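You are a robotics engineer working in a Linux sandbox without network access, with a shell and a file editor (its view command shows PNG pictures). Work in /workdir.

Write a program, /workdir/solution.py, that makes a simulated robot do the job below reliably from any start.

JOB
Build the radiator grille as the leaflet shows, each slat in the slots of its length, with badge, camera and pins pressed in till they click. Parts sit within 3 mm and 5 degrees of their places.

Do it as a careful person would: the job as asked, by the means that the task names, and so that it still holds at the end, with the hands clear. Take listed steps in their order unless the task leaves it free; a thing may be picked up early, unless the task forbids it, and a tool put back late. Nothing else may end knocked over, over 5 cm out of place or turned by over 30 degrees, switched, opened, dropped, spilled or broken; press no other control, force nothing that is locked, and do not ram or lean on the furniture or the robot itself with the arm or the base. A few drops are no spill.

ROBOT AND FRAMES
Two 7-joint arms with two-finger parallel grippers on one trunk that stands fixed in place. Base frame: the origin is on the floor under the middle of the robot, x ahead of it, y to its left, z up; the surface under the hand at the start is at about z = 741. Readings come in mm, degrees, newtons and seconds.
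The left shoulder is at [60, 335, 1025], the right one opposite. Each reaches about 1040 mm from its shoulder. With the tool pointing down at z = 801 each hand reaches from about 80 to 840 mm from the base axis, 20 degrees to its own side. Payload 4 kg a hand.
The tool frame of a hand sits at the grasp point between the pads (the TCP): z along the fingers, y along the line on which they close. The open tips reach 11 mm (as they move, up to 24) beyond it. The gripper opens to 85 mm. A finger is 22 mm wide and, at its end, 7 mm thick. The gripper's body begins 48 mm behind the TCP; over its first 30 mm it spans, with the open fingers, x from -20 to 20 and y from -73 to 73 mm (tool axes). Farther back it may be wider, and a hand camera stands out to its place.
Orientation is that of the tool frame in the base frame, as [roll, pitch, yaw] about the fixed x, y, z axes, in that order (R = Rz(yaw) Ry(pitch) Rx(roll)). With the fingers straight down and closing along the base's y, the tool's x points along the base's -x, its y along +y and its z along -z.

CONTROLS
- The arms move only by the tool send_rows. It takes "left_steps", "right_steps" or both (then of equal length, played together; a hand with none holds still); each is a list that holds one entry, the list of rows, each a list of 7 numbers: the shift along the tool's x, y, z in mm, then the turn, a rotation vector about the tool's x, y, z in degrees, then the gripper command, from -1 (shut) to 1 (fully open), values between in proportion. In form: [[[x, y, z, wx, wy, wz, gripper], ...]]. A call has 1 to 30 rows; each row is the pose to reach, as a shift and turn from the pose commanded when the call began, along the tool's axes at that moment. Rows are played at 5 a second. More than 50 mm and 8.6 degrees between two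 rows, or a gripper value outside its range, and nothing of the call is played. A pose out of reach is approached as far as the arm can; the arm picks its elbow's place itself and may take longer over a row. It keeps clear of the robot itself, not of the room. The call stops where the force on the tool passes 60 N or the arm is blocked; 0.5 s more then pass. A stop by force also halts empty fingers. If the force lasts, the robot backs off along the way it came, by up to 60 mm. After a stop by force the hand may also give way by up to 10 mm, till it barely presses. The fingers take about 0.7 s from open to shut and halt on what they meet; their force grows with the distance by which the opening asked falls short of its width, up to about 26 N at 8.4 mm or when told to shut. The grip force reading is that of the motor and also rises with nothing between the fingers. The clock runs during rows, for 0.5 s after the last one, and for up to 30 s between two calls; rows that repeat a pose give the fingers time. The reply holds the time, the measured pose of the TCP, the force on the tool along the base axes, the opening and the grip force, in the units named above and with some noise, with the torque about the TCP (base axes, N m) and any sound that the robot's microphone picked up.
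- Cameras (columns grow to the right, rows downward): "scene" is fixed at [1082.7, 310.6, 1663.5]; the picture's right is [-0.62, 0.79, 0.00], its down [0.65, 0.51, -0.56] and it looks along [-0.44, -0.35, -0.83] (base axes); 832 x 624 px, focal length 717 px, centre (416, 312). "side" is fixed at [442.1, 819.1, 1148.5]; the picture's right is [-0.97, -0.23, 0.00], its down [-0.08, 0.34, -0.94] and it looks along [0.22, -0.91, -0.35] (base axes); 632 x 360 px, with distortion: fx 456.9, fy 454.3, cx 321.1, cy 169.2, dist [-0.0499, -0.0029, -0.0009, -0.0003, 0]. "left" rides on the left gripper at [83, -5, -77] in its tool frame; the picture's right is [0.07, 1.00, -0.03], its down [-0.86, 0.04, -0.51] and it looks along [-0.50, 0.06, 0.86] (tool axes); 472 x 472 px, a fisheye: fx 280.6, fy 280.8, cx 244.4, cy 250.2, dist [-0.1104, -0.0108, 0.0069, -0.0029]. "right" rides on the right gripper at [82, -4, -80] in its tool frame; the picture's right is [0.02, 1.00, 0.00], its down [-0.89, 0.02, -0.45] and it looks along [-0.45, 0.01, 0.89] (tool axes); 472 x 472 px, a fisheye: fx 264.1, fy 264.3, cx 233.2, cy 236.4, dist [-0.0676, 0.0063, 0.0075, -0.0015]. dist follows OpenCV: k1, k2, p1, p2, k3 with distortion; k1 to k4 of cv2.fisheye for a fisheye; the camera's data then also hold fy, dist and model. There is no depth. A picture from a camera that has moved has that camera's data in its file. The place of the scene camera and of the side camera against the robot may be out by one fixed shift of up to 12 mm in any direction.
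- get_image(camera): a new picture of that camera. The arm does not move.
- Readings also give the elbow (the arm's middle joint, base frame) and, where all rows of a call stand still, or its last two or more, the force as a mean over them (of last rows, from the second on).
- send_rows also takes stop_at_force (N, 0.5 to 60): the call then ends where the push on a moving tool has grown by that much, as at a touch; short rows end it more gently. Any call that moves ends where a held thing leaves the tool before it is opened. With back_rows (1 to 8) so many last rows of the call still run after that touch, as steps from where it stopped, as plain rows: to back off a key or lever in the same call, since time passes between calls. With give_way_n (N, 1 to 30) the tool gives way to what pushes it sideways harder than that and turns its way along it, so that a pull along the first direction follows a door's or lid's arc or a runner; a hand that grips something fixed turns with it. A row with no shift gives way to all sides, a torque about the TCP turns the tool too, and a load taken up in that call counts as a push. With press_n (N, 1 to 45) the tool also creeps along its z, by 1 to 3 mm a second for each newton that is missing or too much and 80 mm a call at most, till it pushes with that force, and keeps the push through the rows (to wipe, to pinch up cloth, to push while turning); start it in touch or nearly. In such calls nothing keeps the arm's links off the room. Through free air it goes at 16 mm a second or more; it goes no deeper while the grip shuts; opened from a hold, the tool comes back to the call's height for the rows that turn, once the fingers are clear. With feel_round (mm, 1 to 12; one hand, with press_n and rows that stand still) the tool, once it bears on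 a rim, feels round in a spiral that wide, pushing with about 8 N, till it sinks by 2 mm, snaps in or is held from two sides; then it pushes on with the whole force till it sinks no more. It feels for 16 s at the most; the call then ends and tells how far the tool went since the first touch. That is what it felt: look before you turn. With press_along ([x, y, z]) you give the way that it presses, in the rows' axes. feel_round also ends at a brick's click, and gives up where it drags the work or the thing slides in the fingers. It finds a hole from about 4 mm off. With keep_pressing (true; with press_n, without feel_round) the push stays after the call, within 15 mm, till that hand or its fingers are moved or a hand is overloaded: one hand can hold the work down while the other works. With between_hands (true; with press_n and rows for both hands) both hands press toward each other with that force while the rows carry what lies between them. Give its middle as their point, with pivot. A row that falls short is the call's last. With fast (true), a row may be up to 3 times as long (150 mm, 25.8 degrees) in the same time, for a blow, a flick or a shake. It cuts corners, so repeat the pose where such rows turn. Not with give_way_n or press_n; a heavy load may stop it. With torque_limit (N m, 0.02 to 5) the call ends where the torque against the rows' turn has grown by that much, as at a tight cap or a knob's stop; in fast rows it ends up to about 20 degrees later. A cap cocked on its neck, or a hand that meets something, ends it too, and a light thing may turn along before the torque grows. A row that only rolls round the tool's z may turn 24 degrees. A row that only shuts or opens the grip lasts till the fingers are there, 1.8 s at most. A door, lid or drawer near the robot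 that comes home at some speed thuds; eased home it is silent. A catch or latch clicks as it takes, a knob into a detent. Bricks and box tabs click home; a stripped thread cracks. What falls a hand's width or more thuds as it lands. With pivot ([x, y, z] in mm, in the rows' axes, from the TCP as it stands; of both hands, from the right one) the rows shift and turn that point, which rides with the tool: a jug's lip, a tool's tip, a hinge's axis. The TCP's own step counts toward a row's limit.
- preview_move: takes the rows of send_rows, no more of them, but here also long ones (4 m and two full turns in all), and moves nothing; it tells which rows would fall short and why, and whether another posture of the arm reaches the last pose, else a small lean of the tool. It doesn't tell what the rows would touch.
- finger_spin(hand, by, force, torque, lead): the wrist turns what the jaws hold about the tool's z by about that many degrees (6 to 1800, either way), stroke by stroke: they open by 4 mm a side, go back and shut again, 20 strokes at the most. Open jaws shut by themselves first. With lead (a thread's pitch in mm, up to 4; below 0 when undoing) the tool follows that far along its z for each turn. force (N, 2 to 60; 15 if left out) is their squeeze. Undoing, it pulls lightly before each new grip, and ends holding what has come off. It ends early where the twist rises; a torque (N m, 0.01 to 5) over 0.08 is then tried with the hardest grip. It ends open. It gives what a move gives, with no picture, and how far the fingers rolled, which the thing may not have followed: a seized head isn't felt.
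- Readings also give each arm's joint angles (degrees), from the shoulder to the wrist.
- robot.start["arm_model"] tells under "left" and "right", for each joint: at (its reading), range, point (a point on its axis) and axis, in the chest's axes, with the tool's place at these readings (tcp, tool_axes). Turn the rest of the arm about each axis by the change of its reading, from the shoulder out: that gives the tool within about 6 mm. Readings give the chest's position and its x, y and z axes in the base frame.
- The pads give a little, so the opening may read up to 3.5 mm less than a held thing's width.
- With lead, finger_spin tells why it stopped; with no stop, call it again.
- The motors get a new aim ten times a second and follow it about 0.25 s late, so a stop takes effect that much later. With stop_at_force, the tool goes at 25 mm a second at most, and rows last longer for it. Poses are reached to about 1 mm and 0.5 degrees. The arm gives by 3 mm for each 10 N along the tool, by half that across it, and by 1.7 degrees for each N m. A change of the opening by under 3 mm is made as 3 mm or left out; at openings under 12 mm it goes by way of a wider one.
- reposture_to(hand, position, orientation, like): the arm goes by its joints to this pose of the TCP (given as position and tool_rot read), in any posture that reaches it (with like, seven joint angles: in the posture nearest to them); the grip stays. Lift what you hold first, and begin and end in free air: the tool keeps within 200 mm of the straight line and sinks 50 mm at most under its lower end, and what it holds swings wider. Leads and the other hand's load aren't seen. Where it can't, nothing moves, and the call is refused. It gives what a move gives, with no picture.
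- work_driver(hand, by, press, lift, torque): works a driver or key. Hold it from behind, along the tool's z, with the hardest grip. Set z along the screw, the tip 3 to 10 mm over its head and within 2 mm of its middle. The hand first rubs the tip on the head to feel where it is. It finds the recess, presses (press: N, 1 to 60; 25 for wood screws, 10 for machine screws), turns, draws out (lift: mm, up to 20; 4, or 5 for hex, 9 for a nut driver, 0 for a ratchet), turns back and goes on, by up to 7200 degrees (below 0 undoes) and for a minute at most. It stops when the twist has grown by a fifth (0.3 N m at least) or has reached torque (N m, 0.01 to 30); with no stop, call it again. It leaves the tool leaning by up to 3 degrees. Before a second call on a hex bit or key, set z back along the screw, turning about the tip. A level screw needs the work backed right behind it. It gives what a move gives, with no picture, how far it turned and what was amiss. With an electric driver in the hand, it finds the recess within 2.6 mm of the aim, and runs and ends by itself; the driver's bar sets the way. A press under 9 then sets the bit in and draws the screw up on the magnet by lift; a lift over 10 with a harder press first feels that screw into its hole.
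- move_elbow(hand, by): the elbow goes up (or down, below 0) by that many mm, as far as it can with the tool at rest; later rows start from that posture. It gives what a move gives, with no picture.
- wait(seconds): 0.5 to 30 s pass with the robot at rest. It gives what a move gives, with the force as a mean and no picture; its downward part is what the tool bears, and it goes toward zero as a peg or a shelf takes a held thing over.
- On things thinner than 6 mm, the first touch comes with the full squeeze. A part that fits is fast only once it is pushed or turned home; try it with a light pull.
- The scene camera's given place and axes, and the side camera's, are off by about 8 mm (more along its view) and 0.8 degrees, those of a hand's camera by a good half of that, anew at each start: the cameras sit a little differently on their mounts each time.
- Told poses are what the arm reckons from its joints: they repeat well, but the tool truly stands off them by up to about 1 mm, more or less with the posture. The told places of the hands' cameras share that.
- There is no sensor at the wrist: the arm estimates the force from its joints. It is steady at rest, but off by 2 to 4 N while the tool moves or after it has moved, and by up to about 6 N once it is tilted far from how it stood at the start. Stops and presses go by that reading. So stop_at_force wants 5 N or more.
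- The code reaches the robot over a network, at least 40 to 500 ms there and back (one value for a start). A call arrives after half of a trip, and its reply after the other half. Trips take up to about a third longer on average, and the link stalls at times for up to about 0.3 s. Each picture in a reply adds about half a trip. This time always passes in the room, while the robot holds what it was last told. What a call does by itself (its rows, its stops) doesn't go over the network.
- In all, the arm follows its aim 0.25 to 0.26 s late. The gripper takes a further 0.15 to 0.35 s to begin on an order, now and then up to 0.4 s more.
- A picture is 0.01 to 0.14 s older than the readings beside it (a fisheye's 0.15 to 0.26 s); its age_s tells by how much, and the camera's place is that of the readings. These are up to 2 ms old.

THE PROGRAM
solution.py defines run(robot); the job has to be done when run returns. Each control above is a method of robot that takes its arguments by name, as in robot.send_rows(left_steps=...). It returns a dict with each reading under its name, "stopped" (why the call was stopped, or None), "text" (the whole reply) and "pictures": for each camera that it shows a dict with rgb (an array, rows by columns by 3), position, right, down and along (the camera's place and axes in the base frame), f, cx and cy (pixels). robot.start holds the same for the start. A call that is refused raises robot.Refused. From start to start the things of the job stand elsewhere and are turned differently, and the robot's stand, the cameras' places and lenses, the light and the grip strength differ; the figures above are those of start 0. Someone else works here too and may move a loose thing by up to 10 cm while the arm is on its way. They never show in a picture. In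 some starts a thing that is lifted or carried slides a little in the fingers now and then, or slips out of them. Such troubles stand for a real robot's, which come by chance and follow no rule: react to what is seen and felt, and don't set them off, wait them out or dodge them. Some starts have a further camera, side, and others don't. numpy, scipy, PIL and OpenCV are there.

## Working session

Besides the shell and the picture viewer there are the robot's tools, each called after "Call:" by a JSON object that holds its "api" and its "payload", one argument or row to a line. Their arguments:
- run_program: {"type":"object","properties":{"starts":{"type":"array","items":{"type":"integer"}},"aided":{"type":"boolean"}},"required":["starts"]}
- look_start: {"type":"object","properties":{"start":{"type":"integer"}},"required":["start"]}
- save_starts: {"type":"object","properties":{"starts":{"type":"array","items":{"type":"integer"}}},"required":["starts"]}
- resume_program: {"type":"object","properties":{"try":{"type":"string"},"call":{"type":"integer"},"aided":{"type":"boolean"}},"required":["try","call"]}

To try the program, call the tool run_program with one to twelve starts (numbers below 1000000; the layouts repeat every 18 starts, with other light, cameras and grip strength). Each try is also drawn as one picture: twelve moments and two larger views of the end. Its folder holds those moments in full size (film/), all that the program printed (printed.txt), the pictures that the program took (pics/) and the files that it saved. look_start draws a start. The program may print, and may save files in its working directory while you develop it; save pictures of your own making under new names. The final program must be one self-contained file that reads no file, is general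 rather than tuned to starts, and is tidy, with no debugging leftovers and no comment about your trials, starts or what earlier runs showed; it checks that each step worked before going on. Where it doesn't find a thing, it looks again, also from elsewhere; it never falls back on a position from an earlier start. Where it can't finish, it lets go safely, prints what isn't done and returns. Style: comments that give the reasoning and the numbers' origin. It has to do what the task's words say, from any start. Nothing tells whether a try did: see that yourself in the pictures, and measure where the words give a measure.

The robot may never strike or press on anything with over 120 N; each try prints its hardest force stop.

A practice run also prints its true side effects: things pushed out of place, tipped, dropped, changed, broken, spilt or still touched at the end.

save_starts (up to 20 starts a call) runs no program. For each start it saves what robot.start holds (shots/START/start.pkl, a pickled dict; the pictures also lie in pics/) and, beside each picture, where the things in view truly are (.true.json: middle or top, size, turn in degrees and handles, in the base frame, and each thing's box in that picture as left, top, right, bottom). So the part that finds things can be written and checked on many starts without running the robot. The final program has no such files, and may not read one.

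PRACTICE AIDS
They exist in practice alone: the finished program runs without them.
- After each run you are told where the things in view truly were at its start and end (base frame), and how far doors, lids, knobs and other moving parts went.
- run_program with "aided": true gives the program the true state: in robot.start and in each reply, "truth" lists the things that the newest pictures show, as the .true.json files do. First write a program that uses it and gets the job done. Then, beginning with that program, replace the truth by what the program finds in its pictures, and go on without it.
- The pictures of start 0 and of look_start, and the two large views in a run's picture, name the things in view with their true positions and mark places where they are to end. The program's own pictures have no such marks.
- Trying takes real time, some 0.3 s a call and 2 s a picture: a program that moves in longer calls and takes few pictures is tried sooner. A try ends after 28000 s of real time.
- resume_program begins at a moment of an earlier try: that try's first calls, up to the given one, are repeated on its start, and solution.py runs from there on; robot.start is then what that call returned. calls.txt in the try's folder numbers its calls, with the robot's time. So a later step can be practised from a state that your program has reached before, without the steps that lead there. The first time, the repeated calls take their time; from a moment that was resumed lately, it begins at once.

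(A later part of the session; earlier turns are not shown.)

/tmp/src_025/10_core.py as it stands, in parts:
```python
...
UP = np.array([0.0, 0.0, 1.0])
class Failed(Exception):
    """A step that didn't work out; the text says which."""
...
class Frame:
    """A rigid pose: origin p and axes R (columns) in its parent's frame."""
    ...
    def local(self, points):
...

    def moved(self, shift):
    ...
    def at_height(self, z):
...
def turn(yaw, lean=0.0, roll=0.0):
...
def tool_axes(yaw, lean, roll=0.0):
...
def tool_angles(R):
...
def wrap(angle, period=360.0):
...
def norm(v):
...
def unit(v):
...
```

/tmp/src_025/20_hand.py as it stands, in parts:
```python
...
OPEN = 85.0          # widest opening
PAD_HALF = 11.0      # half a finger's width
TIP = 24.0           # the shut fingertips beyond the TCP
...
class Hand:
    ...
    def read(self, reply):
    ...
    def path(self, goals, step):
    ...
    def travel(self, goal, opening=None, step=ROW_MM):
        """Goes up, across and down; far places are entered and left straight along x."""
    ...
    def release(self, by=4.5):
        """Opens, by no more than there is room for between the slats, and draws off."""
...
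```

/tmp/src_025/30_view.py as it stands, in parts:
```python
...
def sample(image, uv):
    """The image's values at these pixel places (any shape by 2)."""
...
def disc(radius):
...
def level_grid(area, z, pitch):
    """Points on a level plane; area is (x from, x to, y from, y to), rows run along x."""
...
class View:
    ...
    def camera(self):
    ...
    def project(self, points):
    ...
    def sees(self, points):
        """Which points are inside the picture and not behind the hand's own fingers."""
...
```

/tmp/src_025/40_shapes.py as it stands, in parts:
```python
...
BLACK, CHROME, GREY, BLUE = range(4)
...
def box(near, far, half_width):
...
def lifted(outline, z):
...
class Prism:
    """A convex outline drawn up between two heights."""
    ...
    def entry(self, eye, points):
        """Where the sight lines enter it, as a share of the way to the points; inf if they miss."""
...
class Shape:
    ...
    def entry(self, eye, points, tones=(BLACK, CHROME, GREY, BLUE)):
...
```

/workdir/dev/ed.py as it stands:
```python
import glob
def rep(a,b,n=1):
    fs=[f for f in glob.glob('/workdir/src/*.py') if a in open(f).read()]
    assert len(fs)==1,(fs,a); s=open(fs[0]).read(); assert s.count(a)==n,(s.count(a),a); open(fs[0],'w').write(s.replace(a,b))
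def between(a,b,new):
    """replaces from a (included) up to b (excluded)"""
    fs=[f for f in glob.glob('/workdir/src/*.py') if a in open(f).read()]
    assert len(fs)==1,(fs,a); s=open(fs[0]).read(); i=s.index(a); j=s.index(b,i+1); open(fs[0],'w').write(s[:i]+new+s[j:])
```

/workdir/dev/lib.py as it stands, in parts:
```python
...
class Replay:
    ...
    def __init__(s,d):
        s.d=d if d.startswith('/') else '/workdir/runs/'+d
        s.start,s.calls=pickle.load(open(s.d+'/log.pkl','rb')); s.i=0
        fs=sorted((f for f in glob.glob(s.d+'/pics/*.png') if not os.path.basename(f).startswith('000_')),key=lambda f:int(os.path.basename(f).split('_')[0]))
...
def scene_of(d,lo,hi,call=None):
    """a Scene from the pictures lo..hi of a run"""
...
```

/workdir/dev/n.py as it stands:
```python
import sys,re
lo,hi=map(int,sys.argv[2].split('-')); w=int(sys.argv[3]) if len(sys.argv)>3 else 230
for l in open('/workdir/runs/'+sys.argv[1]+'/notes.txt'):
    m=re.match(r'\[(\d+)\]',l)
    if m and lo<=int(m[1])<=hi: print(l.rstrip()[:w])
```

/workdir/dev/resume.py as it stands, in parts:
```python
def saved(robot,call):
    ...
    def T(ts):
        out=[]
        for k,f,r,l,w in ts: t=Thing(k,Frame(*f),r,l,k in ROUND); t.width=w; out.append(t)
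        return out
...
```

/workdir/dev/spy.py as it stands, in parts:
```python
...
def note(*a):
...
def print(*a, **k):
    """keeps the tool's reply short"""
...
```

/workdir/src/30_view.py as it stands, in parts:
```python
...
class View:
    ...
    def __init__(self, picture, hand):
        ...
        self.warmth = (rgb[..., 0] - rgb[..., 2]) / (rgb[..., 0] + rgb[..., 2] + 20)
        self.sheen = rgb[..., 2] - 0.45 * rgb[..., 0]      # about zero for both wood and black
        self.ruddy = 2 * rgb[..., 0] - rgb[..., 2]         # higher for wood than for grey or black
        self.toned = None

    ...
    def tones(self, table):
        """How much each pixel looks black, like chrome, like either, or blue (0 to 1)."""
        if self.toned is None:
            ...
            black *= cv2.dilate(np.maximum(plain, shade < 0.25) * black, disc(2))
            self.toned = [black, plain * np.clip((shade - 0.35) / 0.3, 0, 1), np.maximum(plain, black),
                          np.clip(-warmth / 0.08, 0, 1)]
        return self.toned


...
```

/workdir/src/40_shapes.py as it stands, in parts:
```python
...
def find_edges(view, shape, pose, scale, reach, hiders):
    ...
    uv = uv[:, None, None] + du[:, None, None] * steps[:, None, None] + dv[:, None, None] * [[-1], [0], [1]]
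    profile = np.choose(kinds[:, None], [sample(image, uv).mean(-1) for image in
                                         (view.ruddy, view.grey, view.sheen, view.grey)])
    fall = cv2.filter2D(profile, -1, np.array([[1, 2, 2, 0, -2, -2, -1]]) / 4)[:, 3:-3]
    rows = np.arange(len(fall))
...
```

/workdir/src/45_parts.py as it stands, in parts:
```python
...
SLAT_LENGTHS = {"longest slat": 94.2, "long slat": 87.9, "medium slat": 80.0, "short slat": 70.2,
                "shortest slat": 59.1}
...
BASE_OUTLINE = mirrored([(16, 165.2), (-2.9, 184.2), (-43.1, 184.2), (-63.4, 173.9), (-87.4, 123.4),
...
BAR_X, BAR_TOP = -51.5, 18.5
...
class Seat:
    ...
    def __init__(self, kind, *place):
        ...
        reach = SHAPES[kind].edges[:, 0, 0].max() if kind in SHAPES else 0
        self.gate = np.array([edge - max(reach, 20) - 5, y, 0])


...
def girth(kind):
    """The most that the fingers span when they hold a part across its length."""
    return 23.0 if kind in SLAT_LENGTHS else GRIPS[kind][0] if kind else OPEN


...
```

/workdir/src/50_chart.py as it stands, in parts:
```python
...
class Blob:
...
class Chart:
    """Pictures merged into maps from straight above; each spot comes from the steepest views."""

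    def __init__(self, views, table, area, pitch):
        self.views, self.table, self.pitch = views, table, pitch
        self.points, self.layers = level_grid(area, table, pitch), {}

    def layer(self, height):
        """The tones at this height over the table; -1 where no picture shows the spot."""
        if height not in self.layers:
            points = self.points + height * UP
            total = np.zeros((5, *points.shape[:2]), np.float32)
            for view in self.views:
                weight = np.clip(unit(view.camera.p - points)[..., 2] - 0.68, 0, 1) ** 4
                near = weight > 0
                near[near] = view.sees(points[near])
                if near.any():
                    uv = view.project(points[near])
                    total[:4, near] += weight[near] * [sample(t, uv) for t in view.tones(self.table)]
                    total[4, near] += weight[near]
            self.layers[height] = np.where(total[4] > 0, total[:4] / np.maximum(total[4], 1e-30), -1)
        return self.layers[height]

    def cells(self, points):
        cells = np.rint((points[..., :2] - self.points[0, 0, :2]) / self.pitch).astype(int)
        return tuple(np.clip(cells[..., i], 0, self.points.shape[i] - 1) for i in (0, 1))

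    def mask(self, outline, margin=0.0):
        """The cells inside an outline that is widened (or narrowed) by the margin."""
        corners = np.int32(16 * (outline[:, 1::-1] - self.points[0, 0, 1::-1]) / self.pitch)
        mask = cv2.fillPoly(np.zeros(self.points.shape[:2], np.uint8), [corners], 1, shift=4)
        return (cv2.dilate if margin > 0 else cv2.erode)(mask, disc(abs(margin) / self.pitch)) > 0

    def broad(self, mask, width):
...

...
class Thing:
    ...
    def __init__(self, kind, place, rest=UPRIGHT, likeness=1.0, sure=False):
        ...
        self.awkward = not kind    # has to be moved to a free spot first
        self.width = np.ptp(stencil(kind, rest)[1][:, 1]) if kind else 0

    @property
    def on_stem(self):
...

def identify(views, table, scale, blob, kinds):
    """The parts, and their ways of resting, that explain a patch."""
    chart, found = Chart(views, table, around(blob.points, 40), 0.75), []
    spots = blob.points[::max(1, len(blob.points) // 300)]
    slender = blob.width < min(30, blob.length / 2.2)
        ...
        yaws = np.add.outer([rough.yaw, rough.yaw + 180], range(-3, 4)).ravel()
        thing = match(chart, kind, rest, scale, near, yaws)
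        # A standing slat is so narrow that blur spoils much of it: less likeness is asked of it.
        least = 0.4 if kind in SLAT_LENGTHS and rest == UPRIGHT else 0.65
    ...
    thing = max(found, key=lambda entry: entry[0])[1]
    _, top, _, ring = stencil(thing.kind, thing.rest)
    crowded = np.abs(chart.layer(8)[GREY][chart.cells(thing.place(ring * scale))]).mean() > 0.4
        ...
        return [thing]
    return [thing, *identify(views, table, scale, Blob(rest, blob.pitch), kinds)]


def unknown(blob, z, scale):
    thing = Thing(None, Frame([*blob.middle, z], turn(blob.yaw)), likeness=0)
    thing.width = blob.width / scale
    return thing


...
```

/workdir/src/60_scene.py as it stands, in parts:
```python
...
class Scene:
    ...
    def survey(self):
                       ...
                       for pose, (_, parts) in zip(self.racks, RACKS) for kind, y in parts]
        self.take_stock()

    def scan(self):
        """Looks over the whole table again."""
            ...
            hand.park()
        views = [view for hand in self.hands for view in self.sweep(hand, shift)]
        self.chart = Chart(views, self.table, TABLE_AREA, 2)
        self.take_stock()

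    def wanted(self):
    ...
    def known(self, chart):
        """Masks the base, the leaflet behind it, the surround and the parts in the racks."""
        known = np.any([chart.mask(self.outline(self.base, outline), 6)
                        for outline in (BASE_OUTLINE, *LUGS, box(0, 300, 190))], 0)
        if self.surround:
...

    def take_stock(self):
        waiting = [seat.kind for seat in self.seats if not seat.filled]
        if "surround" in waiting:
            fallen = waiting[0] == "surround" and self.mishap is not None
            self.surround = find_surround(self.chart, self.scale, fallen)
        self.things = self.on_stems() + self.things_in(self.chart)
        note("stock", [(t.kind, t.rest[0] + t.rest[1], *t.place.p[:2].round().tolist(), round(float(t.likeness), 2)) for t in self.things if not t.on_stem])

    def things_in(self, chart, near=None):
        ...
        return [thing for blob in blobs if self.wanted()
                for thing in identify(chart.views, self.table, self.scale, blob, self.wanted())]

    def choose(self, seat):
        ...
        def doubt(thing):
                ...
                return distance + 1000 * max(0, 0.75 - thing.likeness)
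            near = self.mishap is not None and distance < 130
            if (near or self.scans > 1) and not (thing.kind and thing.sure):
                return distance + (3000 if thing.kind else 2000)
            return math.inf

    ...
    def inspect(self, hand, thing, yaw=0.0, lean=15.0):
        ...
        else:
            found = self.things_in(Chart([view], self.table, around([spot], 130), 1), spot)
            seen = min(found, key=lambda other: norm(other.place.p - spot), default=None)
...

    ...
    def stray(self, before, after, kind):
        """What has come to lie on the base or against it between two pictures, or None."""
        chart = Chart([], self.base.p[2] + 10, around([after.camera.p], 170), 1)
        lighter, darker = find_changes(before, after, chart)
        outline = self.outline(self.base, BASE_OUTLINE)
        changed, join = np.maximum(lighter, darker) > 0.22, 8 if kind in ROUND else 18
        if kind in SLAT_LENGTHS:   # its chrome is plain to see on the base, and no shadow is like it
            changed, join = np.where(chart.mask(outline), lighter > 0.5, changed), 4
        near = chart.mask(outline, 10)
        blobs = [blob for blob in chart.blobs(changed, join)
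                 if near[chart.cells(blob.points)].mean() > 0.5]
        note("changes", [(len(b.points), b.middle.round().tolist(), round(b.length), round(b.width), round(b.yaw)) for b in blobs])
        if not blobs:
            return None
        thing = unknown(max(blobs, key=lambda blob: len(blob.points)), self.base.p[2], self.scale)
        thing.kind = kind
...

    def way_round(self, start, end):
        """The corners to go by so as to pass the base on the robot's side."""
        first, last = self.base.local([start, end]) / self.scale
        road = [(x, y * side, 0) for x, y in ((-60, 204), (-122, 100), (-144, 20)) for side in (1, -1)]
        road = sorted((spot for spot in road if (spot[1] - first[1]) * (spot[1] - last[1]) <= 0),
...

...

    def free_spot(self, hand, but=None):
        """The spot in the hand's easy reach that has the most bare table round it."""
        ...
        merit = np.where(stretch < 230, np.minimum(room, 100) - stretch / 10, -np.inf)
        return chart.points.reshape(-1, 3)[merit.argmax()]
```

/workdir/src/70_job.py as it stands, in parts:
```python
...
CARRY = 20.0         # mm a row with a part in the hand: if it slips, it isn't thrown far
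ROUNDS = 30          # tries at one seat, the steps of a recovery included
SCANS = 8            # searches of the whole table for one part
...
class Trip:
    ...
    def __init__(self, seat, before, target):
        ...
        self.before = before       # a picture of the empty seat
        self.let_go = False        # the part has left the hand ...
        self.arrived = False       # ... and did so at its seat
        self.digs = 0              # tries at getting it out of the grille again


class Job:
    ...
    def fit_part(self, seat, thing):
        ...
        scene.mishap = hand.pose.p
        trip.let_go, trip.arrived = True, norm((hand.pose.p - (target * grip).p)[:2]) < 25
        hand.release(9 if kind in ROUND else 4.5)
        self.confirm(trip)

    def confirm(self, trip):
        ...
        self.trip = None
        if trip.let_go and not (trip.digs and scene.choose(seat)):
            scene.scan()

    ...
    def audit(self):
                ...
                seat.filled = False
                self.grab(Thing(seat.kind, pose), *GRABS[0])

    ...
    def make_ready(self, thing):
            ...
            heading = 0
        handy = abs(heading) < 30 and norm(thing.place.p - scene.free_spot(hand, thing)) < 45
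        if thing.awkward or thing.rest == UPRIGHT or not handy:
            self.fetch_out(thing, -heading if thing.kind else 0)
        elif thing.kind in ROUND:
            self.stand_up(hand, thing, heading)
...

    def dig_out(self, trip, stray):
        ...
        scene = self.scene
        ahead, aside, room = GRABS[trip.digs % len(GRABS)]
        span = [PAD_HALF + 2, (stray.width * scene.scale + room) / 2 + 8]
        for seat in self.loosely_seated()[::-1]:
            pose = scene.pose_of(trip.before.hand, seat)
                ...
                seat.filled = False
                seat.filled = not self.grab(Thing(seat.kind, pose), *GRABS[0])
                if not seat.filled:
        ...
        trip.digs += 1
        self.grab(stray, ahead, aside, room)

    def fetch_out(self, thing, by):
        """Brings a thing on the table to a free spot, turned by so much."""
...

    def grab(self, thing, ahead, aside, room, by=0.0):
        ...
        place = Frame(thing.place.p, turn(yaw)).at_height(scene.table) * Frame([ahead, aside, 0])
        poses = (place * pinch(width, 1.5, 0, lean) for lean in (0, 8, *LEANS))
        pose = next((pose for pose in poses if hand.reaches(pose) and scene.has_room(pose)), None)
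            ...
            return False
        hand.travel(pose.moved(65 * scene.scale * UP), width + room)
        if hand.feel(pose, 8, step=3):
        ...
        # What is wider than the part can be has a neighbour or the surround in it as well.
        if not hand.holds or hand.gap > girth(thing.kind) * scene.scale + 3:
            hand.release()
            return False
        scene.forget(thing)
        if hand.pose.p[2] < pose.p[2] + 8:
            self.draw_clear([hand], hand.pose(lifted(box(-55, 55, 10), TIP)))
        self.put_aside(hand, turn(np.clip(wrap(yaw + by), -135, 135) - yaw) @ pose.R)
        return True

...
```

View /workdir/v/a.png

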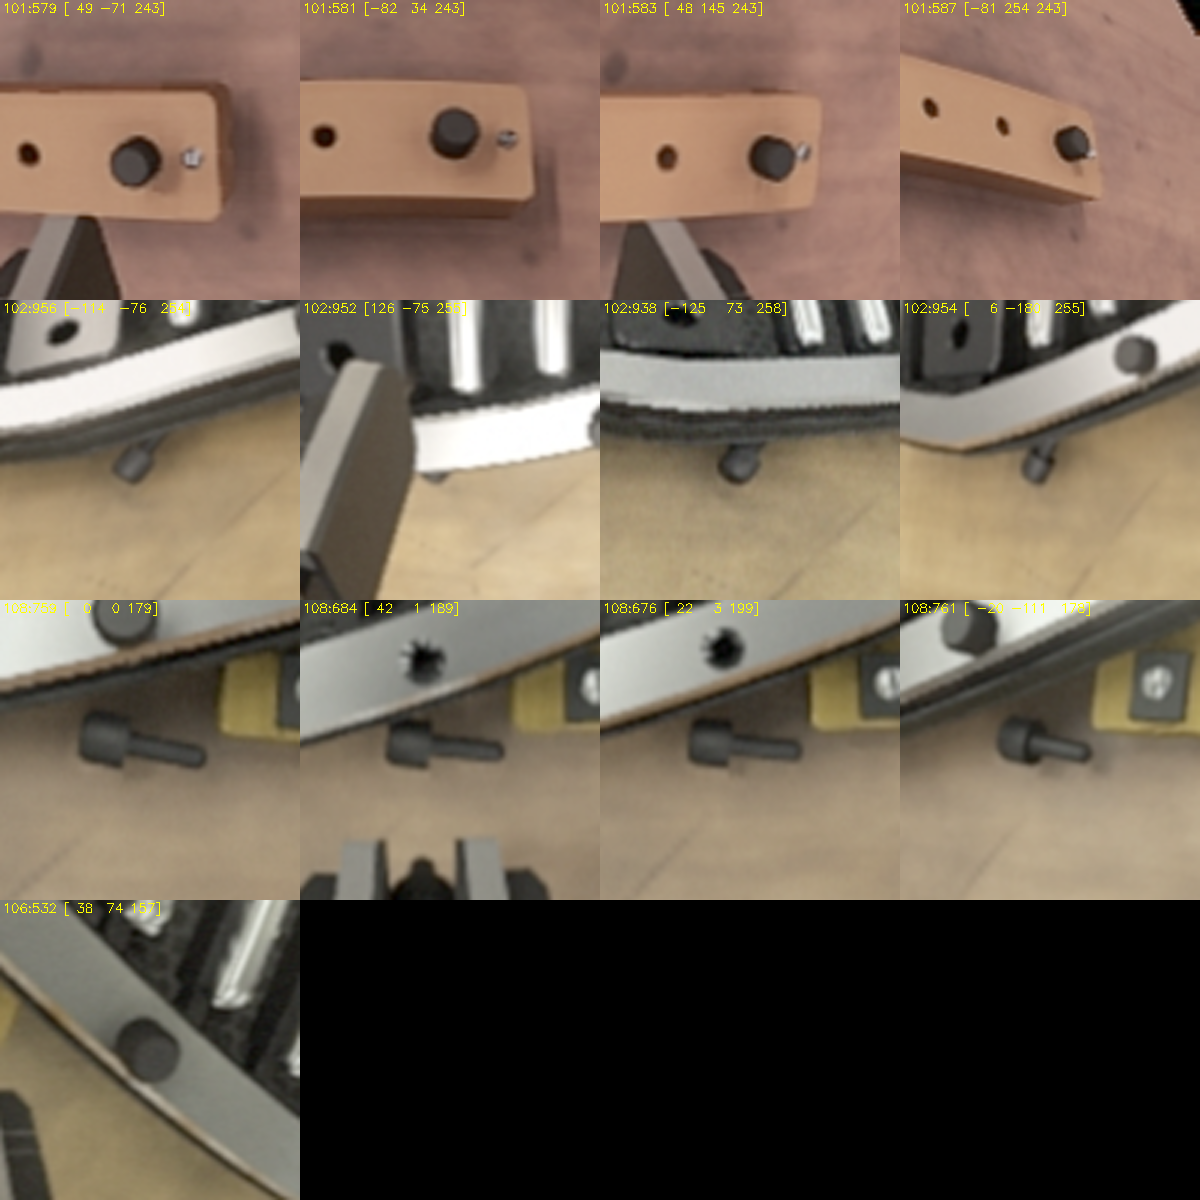

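```bash
cd /workdir; python dev/n.py 026_start107 321-420 190 | grep -v reply | head -36; python dev/n.py 026_start104 186-432 190 | grep -v reply | head -44;  python dev/n.py 026_start100 253-275 190 | grep -v reply
```

```text
[321] SEATED? shortest slat <[-0.62, -0.08, 0.0] 0.07> 0.61 ('shortest slat', [695.0, 64.0, 776.0], -94.0, 0, 764.0)
[321] CHECKPOINT 10
[358] surround [(0.87)] <[521.09, -82.91, 748.64] -4.73>
[358] stock [(None, 0, 503.0, 278.0, 0.0)]
[392] surround [(0.86)] <[521.0, -83.29, 748.64] -4.78>
[392] stock [(None, 0, 505.0, 279.0, 0.0)]
[394] INSPECT None -> None (0, 0) <[504.25, 277.75, 748.64] 45.22> 0 ('shortest slat', [504.0, 277.0, 760.0], -45.0, 180, 747.0)
[397] FETCH [0.35, 0.05, -0.08] 11.0
[404] INSPECT None -> None (0, 0) <[503.42, 280.05, 748.64] 46.49> 0 ('shortest slat', [503.0, 279.0, 760.0], -44.0, 180, 747.0)
[406] INSPECT None -> None (0, 0) <[503.13, 279.85, 748.64] 46.35> 0 ('shortest slat', [503.0, 279.0, 760.0], -44.0, 180, 747.0)
[409] FETCH [0.17, 0.15, -0.28] 11.0
[416] INSPECT None -> None (0, 0) <[504.41, 280.05, 748.64] 46.60> 0 ('shortest slat', [504.0, 279.0, 760.0], -43.0, 180, 747.0)
[418] INSPECT None -> None (0, 0) <[503.94, 280.03, 748.64] 46.50> 0 ('shortest slat', [504.0, 279.0, 760.0], -43.0, 180, 747.0)
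[186] CHAOS longest slat [558.8, -140.6, 815.9] [([562.0, -180.0, 752.0], -39.0, 90)]
[186] PRINT longest slat: chaos.
[190] changes []
[190] LOST longest slat ('longest slat', [700.0, 16.0, 764.0], -89.0, 0, 750.0)
[227] surround [(0.89)] <[516.45, -59.06, 733.83] -9.32>
[227] stock [('shortest slat', 0, 523.0, -308.0, 0.7), ('short slat', 0, 548.0, 299.0, 0.77), (None, 0, 531.0, -187.0, 0.0), ('long slat', 0, 583.0, -424.0, 0.74), ('medium slat', 0, 583.0, 
[229] INSPECT None -> short slat (0, 90) <[548.77, -181.12, 733.83] -179.69> 0.9700000286102295 ('longest slat', [562.0, -180.0, 752.0], -39.0, 90, 746.0)
[233] FETCH [0.03, -0.18, 11.17] 27.2
[240] INSPECT None -> long slat (0, 90) <[486.5, -443.5, 733.83] 172.76> 0.949999988079071 ('longest slat', [487.0, -440.0, 739.0], -96.0, 90, 733.0)
[275] surround [(0.9)] <[516.37, -59.11, 733.83] -9.29>
[275] stock [('longest slat', 90, 487.0, -441.0, 0.93), ('shortest slat', 0, 524.0, -309.0, 0.72), ('short slat', 0, 547.0, 298.0, 0.77), ('long slat', 0, 584.0, -425.0, 0.73), ('medium slat
[277] INSPECT longest slat -> long slat (0, 90) <[486.0, -440.75, 733.83] 173.47> 0.9300000071525574 ('longest slat', [487.0, -440.0, 739.0], -96.0, 90, 733.0)
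[280] FETCH [0.4, -0.15, 0.57] 26.7
[287] INSPECT None -> long slat (0, 90) <[422.0, -438.0, 733.83] 179.38> 0.9399999976158142 ('longest slat', [424.0, -437.0, 739.0], -137.0, 90, 733.0)
[289] fit 0.91
[289] INSPECT None -> long slat (0, 0) <[660.26, -280.69, 733.83] -15.19> 0.7099999785423279 ('long slat', [660.0, -280.0, 746.0], 75.0, 0, 733.0)
[291] fit 0.91
[291] INSPECT long slat -> long slat (0, 0) <[583.7, -424.91, 733.83] -16.40> 0.6700000166893005 ('long slat', [584.0, -424.0, 746.0], -106.0, 0, 733.0)
[293] fit 0.94
[293] INSPECT shortest slat -> shortest slat (0, 0) <[523.44, -308.12, 733.83] 16.76> 0.699999988079071 ('shortest slat', [524.0, -308.0, 746.0], -73.0, 0, 733.0)
[295] fit 0.88
[295] INSPECT shortest slat -> shortest slat (0, 0) <[791.33, -447.88, 733.83] 28.99> 0.699999988079071 ('shortest slat', [792.0, -447.0, 746.0], 119.0, 0, 733.0)
[298] fit 0.97
[298] INSPECT medium slat -> medium slat (0, 0) <[583.13, 238.49, 733.83] -8.38> 0.75 ('medium slat', [584.0, 239.0, 746.0], -98.0, 0, 733.0)
[300] fit 0.95
[300] INSPECT short slat -> short slat (0, 0) <[547.94, 299.39, 733.83] 7.99> 0.7300000190734863 ('short slat', [548.0, 300.0, 746.0], -82.0, 0, 733.0)
[302] fit 0.92
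[302] INSPECT medium slat -> medium slat (0, 0) <[794.94, 362.71, 733.83] -9.30> 0.7400000095367432 ('medium slat', [795.0, 363.0, 746.0], -99.0, 0, 733.0)
[304] fit 0.95
[304] INSPECT short slat -> short slat (0, 0) <[713.2, 442.01, 733.83] 17.84> 0.7099999785423279 ('short slat', [713.0, 443.0, 746.0], -72.0, 0, 733.0)
[339] surround [(0.9)] <[516.44, -59.19, 733.83] -9.29>
[339] stock [('shortest slat', 0, 524.0, -309.0, 0.73), ('short slat', 0, 549.0, 299.0, 0.77), ('long slat', 0, 583.0, -424.0, 0.73), ('medium slat', 0, 583.0, 238.0, 0.77), ('long slat', 0,
[341] fit 0.94
[341] INSPECT long slat -> long slat (0, 0) <[583.6, -424.56, 733.83] -16.49> 0.6700000166893005 ('long slat', [584.0, -424.0, 746.0], -106.0, 0, 733.0)
[343] fit 0.93
[343] INSPECT shortest slat -> shortest slat (0, 0) <[523.6, -307.92, 733.83] 16.76> 0.699999988079071 ('shortest slat', [524.0, -308.0, 746.0], -73.0, 0, 733.0)
[345] fit 0.86
[345] INSPECT long slat -> long slat (0, 0) <[660.33, -280.6, 733.83] -15.09> 0.699999988079071 ('long slat', [660.0, -280.0, 746.0], 75.0, 0, 733.0)
[347] fit 0.92
[347] INSPECT shortest slat -> shortest slat (0, 0) <[791.31, -447.54, 733.83] 28.99> 0.699999988079071 ('shortest slat', [792.0, -447.0, 746.0], 119.0, 0, 733.0)
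[350] fit 0.96
[350] INSPECT medium slat -> medium slat (0, 0) <[583.43, 238.41, 733.83] -8.31> 0.7300000190734863 ('medium slat', [584.0, 239.0, 746.0], -98.0, 0, 733.0)
[352] fit 0.95
[352] INSPECT short slat -> short slat (0, 0) <[547.93, 299.17, 733.83] 7.96> 0.7300000190734863 ('short slat', [548.0, 300.0, 746.0], -82.0, 0, 733.0)
[255] SEATED? shortest slat <[-0.01, -0.59, 0.0] 0.36> 0.82 ('shortest slat', [720.0, 62.0, 767.0], 95.0, 0, 756.0)
[255] CHECKPOINT 10
[255] PRINT shortest slat: no hand reaches both the part and its seat; trying again.
[258] fit 0.94
[258] INSPECT shortest slat -> shortest slat (0, 0) <[702.55, 365.6, 740.74] -9.65> 0.7099999785423279 ('shortest slat', [702.0, 366.0, 752.0], -100.0, 0, 741.0)
[258] PRINT shortest slat: no hand reaches both the part and its seat; trying again.
[261] fit 0.92
[261] INSPECT shortest slat -> shortest slat (0, 0) <[702.69, 365.47, 740.74] -9.59> 0.699999988079071 ('shortest slat', [702.0, 366.0, 752.0], -100.0, 0, 741.0)
[264] FETCH [0.11, 0.63, 0.18] 9.9
[271] fit 0.9
[271] INSPECT None -> shortest slat (0, 0) <[499.93, 279.29, 740.74] 0.05> 0.7099999785423279 ('shortest slat', [500.0, 280.0, 752.0], -90.0, 0, 741.0)
[275] SIGHT shortest slat right 20 <[0.29, -0.25, -0.0] -0.02> 0.87
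```

```bash
cd /workdir
cp -r src /tmp/src_026 && cat > /tmp/e.py <<'E'
import sys; sys.path.insert(0,'dev')
from ed import *
# --- memory
rep('''        self.sheen = rgb[..., 2] - 0.45 * rgb[..., 0]      # about zero for both wood and black
        self.ruddy = 2 * rgb[..., 0] - rgb[..., 2]         # higher for wood than for grey or black
''','')
rep('''    profile = np.choose(kinds[:, None], [sample(image, uv).mean(-1) for image in
                                         (view.ruddy, view.grey, view.sheen, view.grey)])
''','''    grey, red, blue = (sample(np.float32(image), uv).mean(-1)
                       for image in (view.grey, view.rgb[..., 0], view.rgb[..., 2]))
    ruddy = 2 * red - blue         # higher for wood than for grey or black
    sheen = blue - 0.45 * red      # about zero for both wood and black
    profile = np.choose(kinds[:, None], [ruddy, grey, sheen, grey])
''')
rep('''        """How much each pixel looks black, like chrome, like either, or blue (0 to 1)."""''',
    '''        """How much each pixel looks black, like chrome, like either, or blue (0 to 255)."""''')
rep('''            self.toned = [black, plain * np.clip((shade - 0.35) / 0.3, 0, 1), np.maximum(plain, black),
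                          np.clip(-warmth / 0.08, 0, 1)]
''','''            chrome, blue = plain * np.clip((shade - 0.35) / 0.3, 0, 1), np.clip(-warmth / 0.08, 0, 1)
            self.toned = np.uint8(255 * np.array([black, chrome, np.maximum(plain, black), blue]))
''')
# --- charts look past the base
between('''    """Pictures merged into maps from straight above''','''    def cells(self''','''    """Pictures merged into maps from straight above; each spot comes from the steepest views.

    A hider (a prism) is looked past where any view allows it, and is itself drawn as bare table.
    """

    def __init__(self, views, table, area, pitch, hider=None):
        self.views, self.table, self.pitch, self.hider = views, table, pitch, hider
        self.points, self.layers = level_grid(area, table, pitch), {}

    def layer(self, height):
        """The tones (0 to 1) at this height over the table; -1 where no picture shows the spot."""
        if height not in self.layers:
            points = self.points + height * UP
            total = np.zeros((5, *points.shape[:2]), np.float32)
            for view in self.views:
                eye = view.camera.p
                # Nothing is taken from farther than 47 degrees off the vertical.
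                weight = np.clip(unit(eye - points)[..., 2] - 0.68, 0, 1) ** 4
                near = weight > 0
                near[near] = view.sees(points[near])
                total[4, near] += 1e-20
                if self.hider:
                    near[near] = self.hider.entry(eye, points[near]) > 1
                if near.any():
                    uv = view.project(points[near])
                    tones = np.array([sample(tone, uv) for tone in view.tones(self.table)]) / 255
                    total[:4, near] += weight[near] * tones
                    total[4, near] += weight[near]
            self.layers[height] = np.where(total[4] > 0, total[:4] / np.maximum(total[4], 1e-30), -1)
        return self.layers[height]

''')
rep('''def identify(views, table, scale, blob, kinds):
    """The parts, and their ways of resting, that explain a patch."""
    chart, found = Chart(views, table, around(blob.points, 40), 0.75), []
''','''def identify(coarse, scale, blob, kinds):
    """The parts, and their ways of resting, that explain a patch of a chart."""
    table, found = coarse.table, []
    chart = Chart(coarse.views, table, around(blob.points, 40), 0.75, coarse.hider)
''')
between('''        thing = match(chart, kind, rest, scale, near, yaws)
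''','''    _, top, _, ring = stencil''','''        found.append(match(chart, kind, rest, scale, near, yaws))
    # The best explains the most area. A standing slat is so narrow that blur spoils much of it,
    # while its smear looks somewhat like a lying one: so less likeness is asked of it.
    best = max(found, key=lambda thing: len(thing.points) * (
        thing.likeness - (0.4 if thing.kind in SLAT_LENGTHS and thing.rest == UPRIGHT else 0.65)))
    alike = [thing for thing in found if (thing.rest, thing.width) == (best.rest, best.width)]
    thing = max(alike, key=lambda thing: len(thing.points) * (thing.likeness - 0.4))
''')
rep('''*identify(views, table, scale, Blob(rest, blob.pitch), kinds)]''','''*identify(coarse, scale, Blob(rest, blob.pitch), kinds)]''')
rep('''identify(chart.views, self.table, self.scale, blob, self.wanted())''','''identify(chart, self.scale, blob, self.wanted())''')
rep('''        self.width = np.ptp(stencil(kind, rest)[1][:, 1]) if kind else 0

''','''        self.points = stencil(kind, rest)[1] if kind else np.zeros((1, 3))    # its top, at scale 1

    @property
    def width(self):
        return np.ptp(self.points[:, 1]) + 1

''')
rep('''    thing.width = blob.width / scale
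''','''    thing.points = thing.place.local(lifted(blob.points, z)) / scale
''')
rep('''        self.take_stock()

    def scan''','''        self.take_stock(self.chart.views)

    def scan''')
rep('''        views = [view for hand in self.hands for view in self.sweep(hand, shift)]
        self.chart = Chart(views, self.table, TABLE_AREA, 2)
        self.take_stock()
''','''        self.take_stock([view for hand in self.hands for view in self.sweep(hand, shift)])
''')
rep('''    def take_stock(self):
''','''    def chart_of(self, views, area, pitch):
        """A chart without the base and its parts, whose smear would hide what lies beside it."""
        outline = self.outline(self.base, BASE_OUTLINE + 2 * unit(BASE_OUTLINE * [7, 1] - [7 * BAR_X, 0]))
        hider = Prism(outline[:, :2], self.table, self.table + 40 * self.scale)
        return Chart(views, self.table, area, pitch, hider)

    def take_stock(self, views):
''')
rep('''            self.surround = find_surround(self.chart, self.scale, fallen)
''','''            self.surround = find_surround(Chart(views, self.table, TABLE_AREA, 2), self.scale, fallen)
        self.chart = self.chart_of(views, TABLE_AREA, 2)
''')
rep('''self.things_in(Chart([view], self.table, around([spot], 130), 1), spot)''','''self.things_in(self.chart_of([view], around([spot], 130), 1), spot)''')
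rep('''        """Masks the base, the leaflet behind it, the surround and the parts in the racks."""
        known = np.any([chart.mask(self.outline(self.base, outline), 6)
                        for outline in (BASE_OUTLINE, *LUGS, box(0, 300, 190))], 0)''',
'''        """Masks the base's lugs, the leaflet behind it, the surround and the parts in the racks."""
        known = np.any([chart.mask(self.outline(self.base, outline), 6)
                        for outline in (*LUGS, box(0, 300, 190))], 0)''')
# --- choice
rep('''not (thing.kind and thing.sure):
                return distance + (3000 if thing.kind else 2000)''','''not (standing and thing.sure):
                return distance + (3000 if standing else 2000)''')
rep('''            near = self.mishap is not None and distance < 130
''','''            near = self.mishap is not None and distance < 130
            standing = thing.kind and thing.rest == UPRIGHT
''')
# --- strays
between('''        outline = self.outline(self.base, BASE_OUTLINE)
        changed, join''','''        note("changes"''','''        if kind in SLAT_LENGTHS:   # its chrome is plain to see on the base, and no shadow is like it
            blobs = chart.blobs(lighter > 0.5, 4)
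        else:
            blobs = chart.blobs(np.maximum(lighter, darker) > 0.22, 8 if kind in ROUND else 18)
        base = chart.mask(self.outline(self.base, BASE_OUTLINE), -3)
        blobs = [blob for blob in blobs if base[chart.cells(blob.points)].mean() > 0.4]
''')
rep('''What has come to lie on the base or against it between''','''What has come to lie on the base between''')
rep('''((-60, 204), (-122, 100), (-144, 20))''','''((-70, 215), (-136, 105), (-159, 20))''')
rep('''edge - max(reach, 20) - 5''','''edge - max(reach + 5, 40)''')
# --- room
between('''    def free_spot(self''','''        return chart.points.reshape(-1, 3)[merit.argmax()]''','''    def fixtures(self, chart):
        """Masks what stands fixed on the table: the base and the racks."""
        return np.any([chart.mask(self.outline(pose, outline), 1) for pose, outline in
                       zip([self.base] * 3 + self.racks,
                           [BASE_OUTLINE, *LUGS, *(outline for outline, _ in RACKS)])], 0)

    def handle(self, thing):
        """Where to take a thing so that both fingers pass the fixtures: a frame, and its width there."""
        chart = Chart([], self.table, around([thing.place.p], 120), 1)
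        fixtures, points = self.fixtures(chart), thing.place(thing.points * self.scale)
        finger = level_grid((-PAD_HALF, PAD_HALF + 1, 2, 15), 0, 2).reshape(-1, 3)
        ways = sorted(itertools.product(range(-90, 90, 10), range(-44, 45, 2)), key=norm)
        for by, ahead in ways:
            frame = thing.place * Frame(turn(by) @ [ahead, 0, 0], turn(by))
            x, y, _ = frame.local(points).T
            if np.mean(np.abs(x) < PAD_HALF) < 9 / (np.ptp(x) + 1):    # the pads need 9 mm of it
                continue
            y = y[np.abs(x) < PAD_HALF + 2]
            spots = frame(np.vstack([finger + [0, y.max(), 0], [0, y.min(), 0] - finger]))
            if np.ptp(y) < 70 and not fixtures[chart.cells(spots)].any():
                return frame * Frame([0, (y.min() + y.max()) / 2, 0]), np.ptp(y) + 1
        return thing.place, min(thing.width * self.scale, 50)

    def elbow_room(self, hand, but=None):
        """A map of how well each spot suits the hand to work on: bare all round, and in easy reach."""
        chart = self.chart
        off_table = chart.broad(np.abs(chart.layer(8)[GREY]) > 0.4, 60)
        taken = cv2.dilate(np.uint8(off_table), disc(25 / chart.pitch)) > 0
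        taken |= self.known(chart) | self.fixtures(chart)
        if self.surround:
            taken |= chart.mask(self.outline(self.surround, SURROUND_OUTER))
        for thing in set(self.things) - {but}:
            half = 25 if thing.kind in ROUND else 50
            taken |= chart.mask(self.outline(thing.place, box(-half, half, thing.width / 2 + 12)))
        room = cv2.distanceTransform(np.uint8(~taken), cv2.DIST_L2, 5) * chart.pitch
        stretch = norm(chart.points[..., :2] - [500, 280 * hand.side])
        return np.where(stretch < 260, np.minimum(room, 90) - stretch / 10, -np.inf)

    def lies_free(self, hand, thing):
        """Whether no other spot would be much better."""
        merit = self.elbow_room(hand, thing)
        return merit[self.chart.cells(thing.place.p)] > merit.max() - 25

    def free_spot(self, hand):
''')
rep('''        return chart.points.reshape(-1, 3)[merit.argmax()]''','''        return self.chart.points.reshape(-1, 3)[self.elbow_room(hand).argmax()]''')
between('''        handy = abs(heading) < 30''','''        elif thing.kind in ROUND:''','''        free = scene.lies_free(hand, thing)
        if free and not thing.kind:            # like a slat on its head, which topples at 23 degrees
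            self.fetch_out(thing, -thing.place.yaw, 35)
        elif thing.awkward or thing.rest == UPRIGHT or not free or abs(heading) > 30:
            self.fetch_out(thing, -heading if thing.kind else 0)
''')
between('''    def fetch_out(self''','''        poses = (place * pinch(width, 1.5''','''    def fetch_out(self, thing, by, roll=0.0):
        """Brings a thing on the table to a free spot, turned and rolled by so much."""
        self.scene.forget(thing)
        place, width = self.scene.handle(thing)
        if not any(self.grab(place, width, way, OPEN, by, roll) for way in GRABS):
            raise Failed("the fingers get no hold of the fallen part")

    def lift_out(self, seat):
        """Takes a slat or the bar out of its seat again; tells whether it came."""
        width = GRIPS[seat.kind][0] * self.scene.scale
        return self.grab(self.scene.pose_of(self.hands[0], seat), width, GRABS[0], width + 3)

    def grab(self, place, width, way, widest, by=0.0, roll=0.0):
        """Takes what is at a place, as deep as the fingers get, and puts it aside; False if it can't."""
        scene, (ahead, aside, room) = self.scene, way
        hand, yaw = self.nearest_hand(place.p), wrap(place.yaw, 180)
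        place = Frame(place.p, turn(yaw)).at_height(scene.table) * Frame([ahead, aside, 0])
''')
rep('''hand.travel(pose.moved(65 * scene.scale * UP), width + room)''','''hand.travel(pose.moved(65 * scene.scale * UP), min(width + room, OPEN))''')
rep('''hand.gap > girth(thing.kind) * scene.scale + 3:
            hand.release()
            return False
        scene.forget(thing)
''','''hand.gap > widest:
            hand.release()
            return False
''')
rep('''        self.put_aside(hand, turn(np.clip(wrap(yaw + by), -135, 135) - yaw) @ pose.R)
''','''        lean = tool_angles(pose.R)[1]
        self.put_aside(hand, tool_axes(np.clip(wrap(yaw + by), -135, 135), lean, -roll * hand.side))
''')
rep('''            self.draw_clear([hand], hand.pose(lifted(box(-55, 55, 10), TIP)))''','''            self.draw_clear([hand], hand.pose(lifted(box(-80, 80, 20), TIP)))''')
rep('''not self.grab(Thing(seat.kind, pose), *GRABS[0])''','''not self.lift_out(seat)''')
rep('''self.grab(Thing(seat.kind, pose), *GRABS[0])''','''self.lift_out(seat)''')
rep('''        ahead, aside, room = GRABS[trip.digs % len(GRABS)]
        span = [PAD_HALF + 2, (stray.width * scene.scale + room) / 2 + 8]
''','''        way = ahead, aside, room = GRABS[trip.digs % len(GRABS)]
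        width = min(stray.width * scene.scale, 50)
        span = [PAD_HALF + 2, (width + room) / 2 + 8]
''')
rep('''        self.grab(stray, ahead, aside, room)
''','''        self.grab(stray.place, width, way, girth(trip.seat.kind) * scene.scale + 3)
''')
rep(''' else GRIPS[kind][0] if kind else OPEN''',''' else GRIPS[kind][0]''')
between('''        if not blobs:
            return None
        thing = unknown(max''','''    def way_round(''','''        blob = max(blobs, key=lambda blob: len(blob.points), default=None)
        return blob and unknown(blob, self.base.p[2], self.scale)

''')
# --- fell back where it was
rep('''        trip.let_go, trip.arrived = True, norm((hand.pose.p - (target * grip).p)[:2]) < 25
''','''        stayed, trip.arrived = (norm((hand.pose.p - (end * grip).p)[:2]) < 25
                                for end in (seen.place, target))
        trip.lost = not stayed
        if stayed:                 # it has most likely dropped back onto its place
            scene.things.append(seen)
''')
rep('''        self.let_go = False        # the part has left the hand ...
        self.arrived = False       # ... and did so at its seat
''','''        self.arrived = False       # the part has left the hand at its seat
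        self.lost = False          # if it isn't seated, there is no telling where it is
''')
rep('trip.let_go and','trip.lost and')
rep('ROUNDS = 30 ','ROUNDS = 50 ')
E
python /tmp/e.py && sed -i 's/t=Thing(k,Frame(\*f),r,l,k in ROUND); t.width=w; out/t=Thing(k,Frame(*f),r,l,k in ROUND); out/' dev/resume.py && python dev/build.py && cat > dev/t_stock.py <<'E'
"""re-runs take_stock on every logged survey/scan and compares with the truth"""
import sys; sys.path.insert(0,'dev')
from lib import *
import lib,re
lib.note=lambda *a:None
for d in sorted(x for a in sys.argv[1:] for x in glob.glob('runs/'+a)):
    if not os.path.exists(d+'/log.pkl'): continue
    L=open(d+'/notes.txt').read().splitlines(); r=Replay(d[5:]); ims=sorted(k+1 for k in r.files); n=16 if d[5:8]>='026' else 12
    cs=[(int(m[1]),m[2]) for l in L if (m:=re.match(r'\[(\d+)\] stock (.*)',l))]; last=None; out=[]
    for j,(c,old) in enumerate(cs):
        key=re.sub(r"[-\d., ]",'',old)
        if key==last: continue
        last=key; mine=[i for i in ims if i<=c]; mine=mine[-n-18:-8] if j==0 else mine[-n:]
        sc=scene_of(d[5:],mine[0],mine[-1]); t0=time.time(); sc.take_stock(sc.chart.views); T={}
        for i in mine:
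            tt=r.calls[i-1][2].get('truth') or []
            for t in (tt['things'] if isinstance(tt,dict) else tt): T[t['name'],tuple(t['centre'])]=t
        T=list(T.values()); ol=np.float32(sc.outline(sc.base,BASE_OUTLINE)[:,:2]); msg=[]
        loose=[t for t in T if cv2.pointPolygonTest(ol,t['centre'][:2],True)<0 and any(k in t['name'] for k in sc.wanted())]
        for t in loose:
            near=[x for x in sc.things if norm(x.place.p[:2]-t['centre'][:2])<14]
            if not any(x.kind and x.kind in t['name'] and (x.rest==UPRIGHT)==(t['tilt']<30) for x in near): msg.append(('MISS',t['name'],t['centre'],t['tilt'],[(x.kind,x.rest) for x in near]))
        msg+=[('EXTRA',x.kind,x.rest,x.place.p[:2].round().tolist()) for x in sc.things if not x.on_stem and not any(norm(x.place.p[:2]-t['centre'][:2])<14 for t in loose)]
        out.append(f'{c}:'+(str(msg).replace('.0','').replace("'",'') if msg else 'ok'))
    print(d[5:],*out,flush=True)
E
(python dev/t_stock.py '026*' '023*' > /tmp/a.txt 2>&1 &) ; timeout 560 python dev/t_stock.py '025*' '024*' > /tmp/b.txt 2>&1; cat /tmp/a.txt /tmp/b.txt | cut -c1-600
```

```text
1928 lines
023_start15 70:[(EXTRA, centre bar, (0, -90), [614, -80]), (EXTRA, centre bar, (0, -90), [610, 30]), (EXTRA, centre bar, (0, 90), [669, -200])] 102:[(EXTRA, centre bar, (0, 90), [614, -79]), (EXTRA, centre bar, (0, -90), [608, 27]), (EXTRA, centre bar, (0, -90), [653, -181])] 129:[(EXTRA, centre bar, (0, -90), [657, -185])]
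023_start16 70:[(MISS, short slat, [689, -623, 759], 0, []), (EXTRA, centre bar, (0, 90), [612, -176]), (EXTRA, centre bar, (0, -90), [620, -85])] 240:[(MISS, short slat, [689, -623, 759], 0, []), (MISS, shortest slat, [421, -413, 759], 0, []), (EXTRA, None, (0, 0), [617, -127]), (EXTRA, None, (0, 0), [663, -317]), (EXTRA, None, (0, 0), [677, 38])] 267:[(EXTRA, None, (0, 0), [618, -127]), (EXTRA, None, (0, 0), [637, -302])] 333:[(EXTRA, None, (0, 0), [618, -127]), (EXTRA, None, (0, 0), [644, -310]), (EXTRA, None, (0, 0), [676, 37]), (EXTRA, None, (0, 0), [693, -337])] 361:[(MISS, shortest slat
023_start2 70:[(EXTRA, centre bar, (0, -90), [622, -111]), (EXTRA, centre bar, (0, 90), [627, 20]), (EXTRA, centre bar, (0, -90), [662, -229])]
023_start3 70:[(EXTRA, centre bar, (0, -90), [626, -109]), (EXTRA, centre bar, (0, 90), [630, -48])]
023_start4 70:ok
023_start5 70:[(EXTRA, centre bar, (0, 90), [632, -93]), (EXTRA, centre bar, (0, 90), [622, 30])]
023_start7 70:[(EXTRA, None, (0, 0), [637, -122]), (EXTRA, None, (0, 0), [642, 7])]
024_start16 70:[(MISS, short slat, [689, -623, 759], 0, []), (EXTRA, centre bar, (0, 90), [607, -174]), (EXTRA, centre bar, (0, -90), [617, -91])] 249:[(MISS, short slat, [689, -623, 759], 0, []), (MISS, shortest slat, [421, -413, 759], 0, []), (EXTRA, None, (0, 0), [617, -126]), (EXTRA, None, (0, 0), [663, -316]), (EXTRA, None, (0, 0), [677, 38])] 276:[(EXTRA, None, (0, 0), [618, -126]), (EXTRA, None, (0, 0), [637, -302])]
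024_start18 70:[(EXTRA, centre bar, (0, 90), [606, -179]), (EXTRA, centre bar, (0, -90), [609, -116])]
024_start19 70:[(EXTRA, None, (0, 0), [624, 4]), (EXTRA, None, (0, 0), [726, -192])]
024_start24 70:ok
024_start27 70:[(EXTRA, None, (0, 0), [592, -422]), (EXTRA, centre bar, (0, -90), [615, 64]), (EXTRA, None, (0, 0), [616, -59])]
024_start28 70:[(EXTRA, None, (0, 0), [670, 130]), (EXTRA, centre bar, (0, 90), [640, 2]), (EXTRA, None, (0, 0), [651, -122])] 477:[(EXTRA, None, (0, 0), [649, -84])]
024_start29 70:[(EXTRA, centre bar, (0, -90), [611, -135]), (EXTRA, centre bar, (0, -90), [619, -19])] 342:ok
024_start30 70:[(EXTRA, centre bar, (0, -90), [625, 24]), (EXTRA, centre bar, (0, -90), [614, -78])] 328:ok
024_start31 70:[(EXTRA, centre bar, (0, -90), [626, -5]), (EXTRA, centre bar, (0, -90), [631, -69]), (EXTRA, None, (0, 0), [732, -230])]
024_start32 70:[(EXTRA, centre bar, (0, 90), [619, -60]), (EXTRA, centre bar, (0, -90), [619, 9]), (EXTRA, centre bar, (0, 90), [627, -127])]
024_start35 116:[(EXTRA, None, (0, 0), [594, -172]), (EXTRA, None, (0, 0), [608, 9])] 359:ok
```

```bash
cd /workdir && pkill -f t_stock; cat > /tmp/e.py <<'E'
import sys; sys.path.insert(0,'dev')
from ed import *
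rep('self.hider.entry(eye, points[near]) > 1','np.isinf(self.hider.entry(eye, points[near]))')
E
python /tmp/e.py; export OMP_NUM_THREADS=1 OPENBLAS_NUM_THREADS=1; (timeout 570 python dev/t_stock.py '026*' > /tmp/a.txt 2>&1 &) ; timeout 570 python dev/t_stock.py '025*' '024*' > /tmp/b.txt 2>&1; cat /tmp/a.txt /tmp/b.txt | cut -c1-420
```

```text
026_start100 78:ok 360:ok 577:ok
026_start101 78:[(EXTRA, None, (0, 0), [616, 167])] 251:ok 391:ok 593:ok
026_start102 78:ok 143:ok 209:[(EXTRA, None, (0, 0), [622, 149])] 291:ok 460:ok 563:ok 649:ok 959:ok
026_start104 78:ok 227:[(EXTRA, None, (0, 0), [626, -436])] 275:[(EXTRA, None, (0, 0), [617, -269])] 339:[(MISS, longest slat, [424, -437, 739], 90, [])] 393:[(EXTRA, None, (0, 0), [627, -436])]
026_start105 78:ok 215:ok 399:ok
026_start106 78:ok 144:[(MISS, short slat, [689, -623, 759], 0, []), (MISS, shortest slat, [421, -413, 759], 0, [])] 196:ok 386:ok 674:[(EXTRA, pin, (-90, 0), [677, 49])] 737:[(EXTRA, pin, (-90, 0), [678, 48])] 865:[(EXTRA, pin, (0, 180), [671, 45])] 928:[(EXTRA, pin, (-90, 0), [678, 48])] 992:[(EXTRA, pin, (-90, 0), [678, 49])] 1119:[(EXTRA, pin, (-90, 0), [679, 49])]
026_start107 78:[(EXTRA, None, (0, 0), [470, 210]), (EXTRA, None, (0, 0), [603, 134]), (EXTRA, None, (0, 0), [777, -474])] 290:ok 358:[(MISS, shortest slat, [504, 277, 760], 180, [(None, (0, 0))])]
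026_start108 78:ok 128:[(MISS, shortest slat, [429, -393, 753], 0, []), (EXTRA, None, (0, 0), [740, 269])] 177:ok 245:ok 345:[(MISS, shortest slat, [429, -393, 753], 0, [])] 465:ok 757:ok 884:ok 947:ok 1075:ok 1139:ok
026_start109 78:ok 162:ok 245:[(EXTRA, None, (0, 0), [612, 53])] 581:[(EXTRA, pin, (-90, 0), [653, -331])] 750:ok
024_start16 70:[(MISS, short slat, [689, -623, 759], 0, [])] 249:[(MISS, short slat, [689, -623, 759], 0, []), (MISS, shortest slat, [421, -413, 759], 0, []), (EXTRA, None, (0, 0), [695, -342])] 276:[(EXTRA, None, (0, 0), [610, -222])]
024_start18 70:ok
024_start19 70:ok
024_start24 70:ok
024_start27 70:[(EXTRA, None, (0, 0), [592, -422])]
024_start28 70:ok 477:ok
024_start29 70:ok 342:ok
024_start30 70:ok 328:ok
024_start31 70:ok
024_start32 70:[(EXTRA, None, (0, 0), [635, -139])]
024_start35 116:[(EXTRA, None, (0, 0), [594, -171])] 359:ok
024_start8 70:[(EXTRA, None, (0, 0), [740, -201])]
025_start30 70:ok 197:[(MISS, long slat, [589, -167, 753], 90, [(None, (0, 0))])] 337:ok 432:ok 663:ok 898:ok
025_start35 116:[(EXTRA, longest slat, (0, 90), [587, -181]), (EXTRA, None, (0, 0), [646, -398])] 228:[(EXTRA, None, (0, 0), [594, -176])] 288:[(MISS, medium slat, [564, -266, 772], 0, []), (EXTRA, None, (0, 0), [552, -170]), (EXTRA, None, (0, 0), [593, -269]), (EXTRA, None, (0, 0), [594, -173])] 333:[(MISS, medium slat, [564, -266, 772], 0, []), (MISS, short slat, [625, 186, 760], 0, []), (EXTRA, None, (0, 0), [538,
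025_start38 70:[(EXTRA, None, (0, 0), [563, 80]), (EXTRA, centre bar, (0, -90), [675, -243]), (EXTRA, None, (0, 0), [637, -151])] 133:[(MISS, short slat, [649, 388, 761], 0, []), (EXTRA, None, (0, 0), [635, -142]), (EXTRA, None, (0, 0), [673, -227])] 194:ok 254:[(MISS, short slat, [649, 388, 761], 0, []), (EXTRA, None, (0, 0), [560, 89]), (EXTRA, None, (0, 0), [637, -151])] 345:[(MISS, short slat, [649, 388, 761], 0,
025_start41 70:ok 129:[(EXTRA, None, (0, 0), [634, -103])] 204:[(EXTRA, None, (0, 0), [669, -168])] 458:[(EXTRA, pin, (-90, 0), [597, -229]), (EXTRA, None, (0, 0), [642, -110]), (EXTRA, None, (0, 0), [731, -203])] 736:[(EXTRA, None, (0, 0), [674, -174])]
025_start44 70:[(EXTRA, None, (0, 0), [740, -204])] 112:ok 211:[(EXTRA, None, (0, 0), [739, -204])] 302:ok 436:[(EXTRA, None, (0, 0), [738, -205])] 552:ok 814:[(EXTRA, pin, (0, 180), [584, -7]), (EXTRA, pin, (0, 0), [736, -206])]
```

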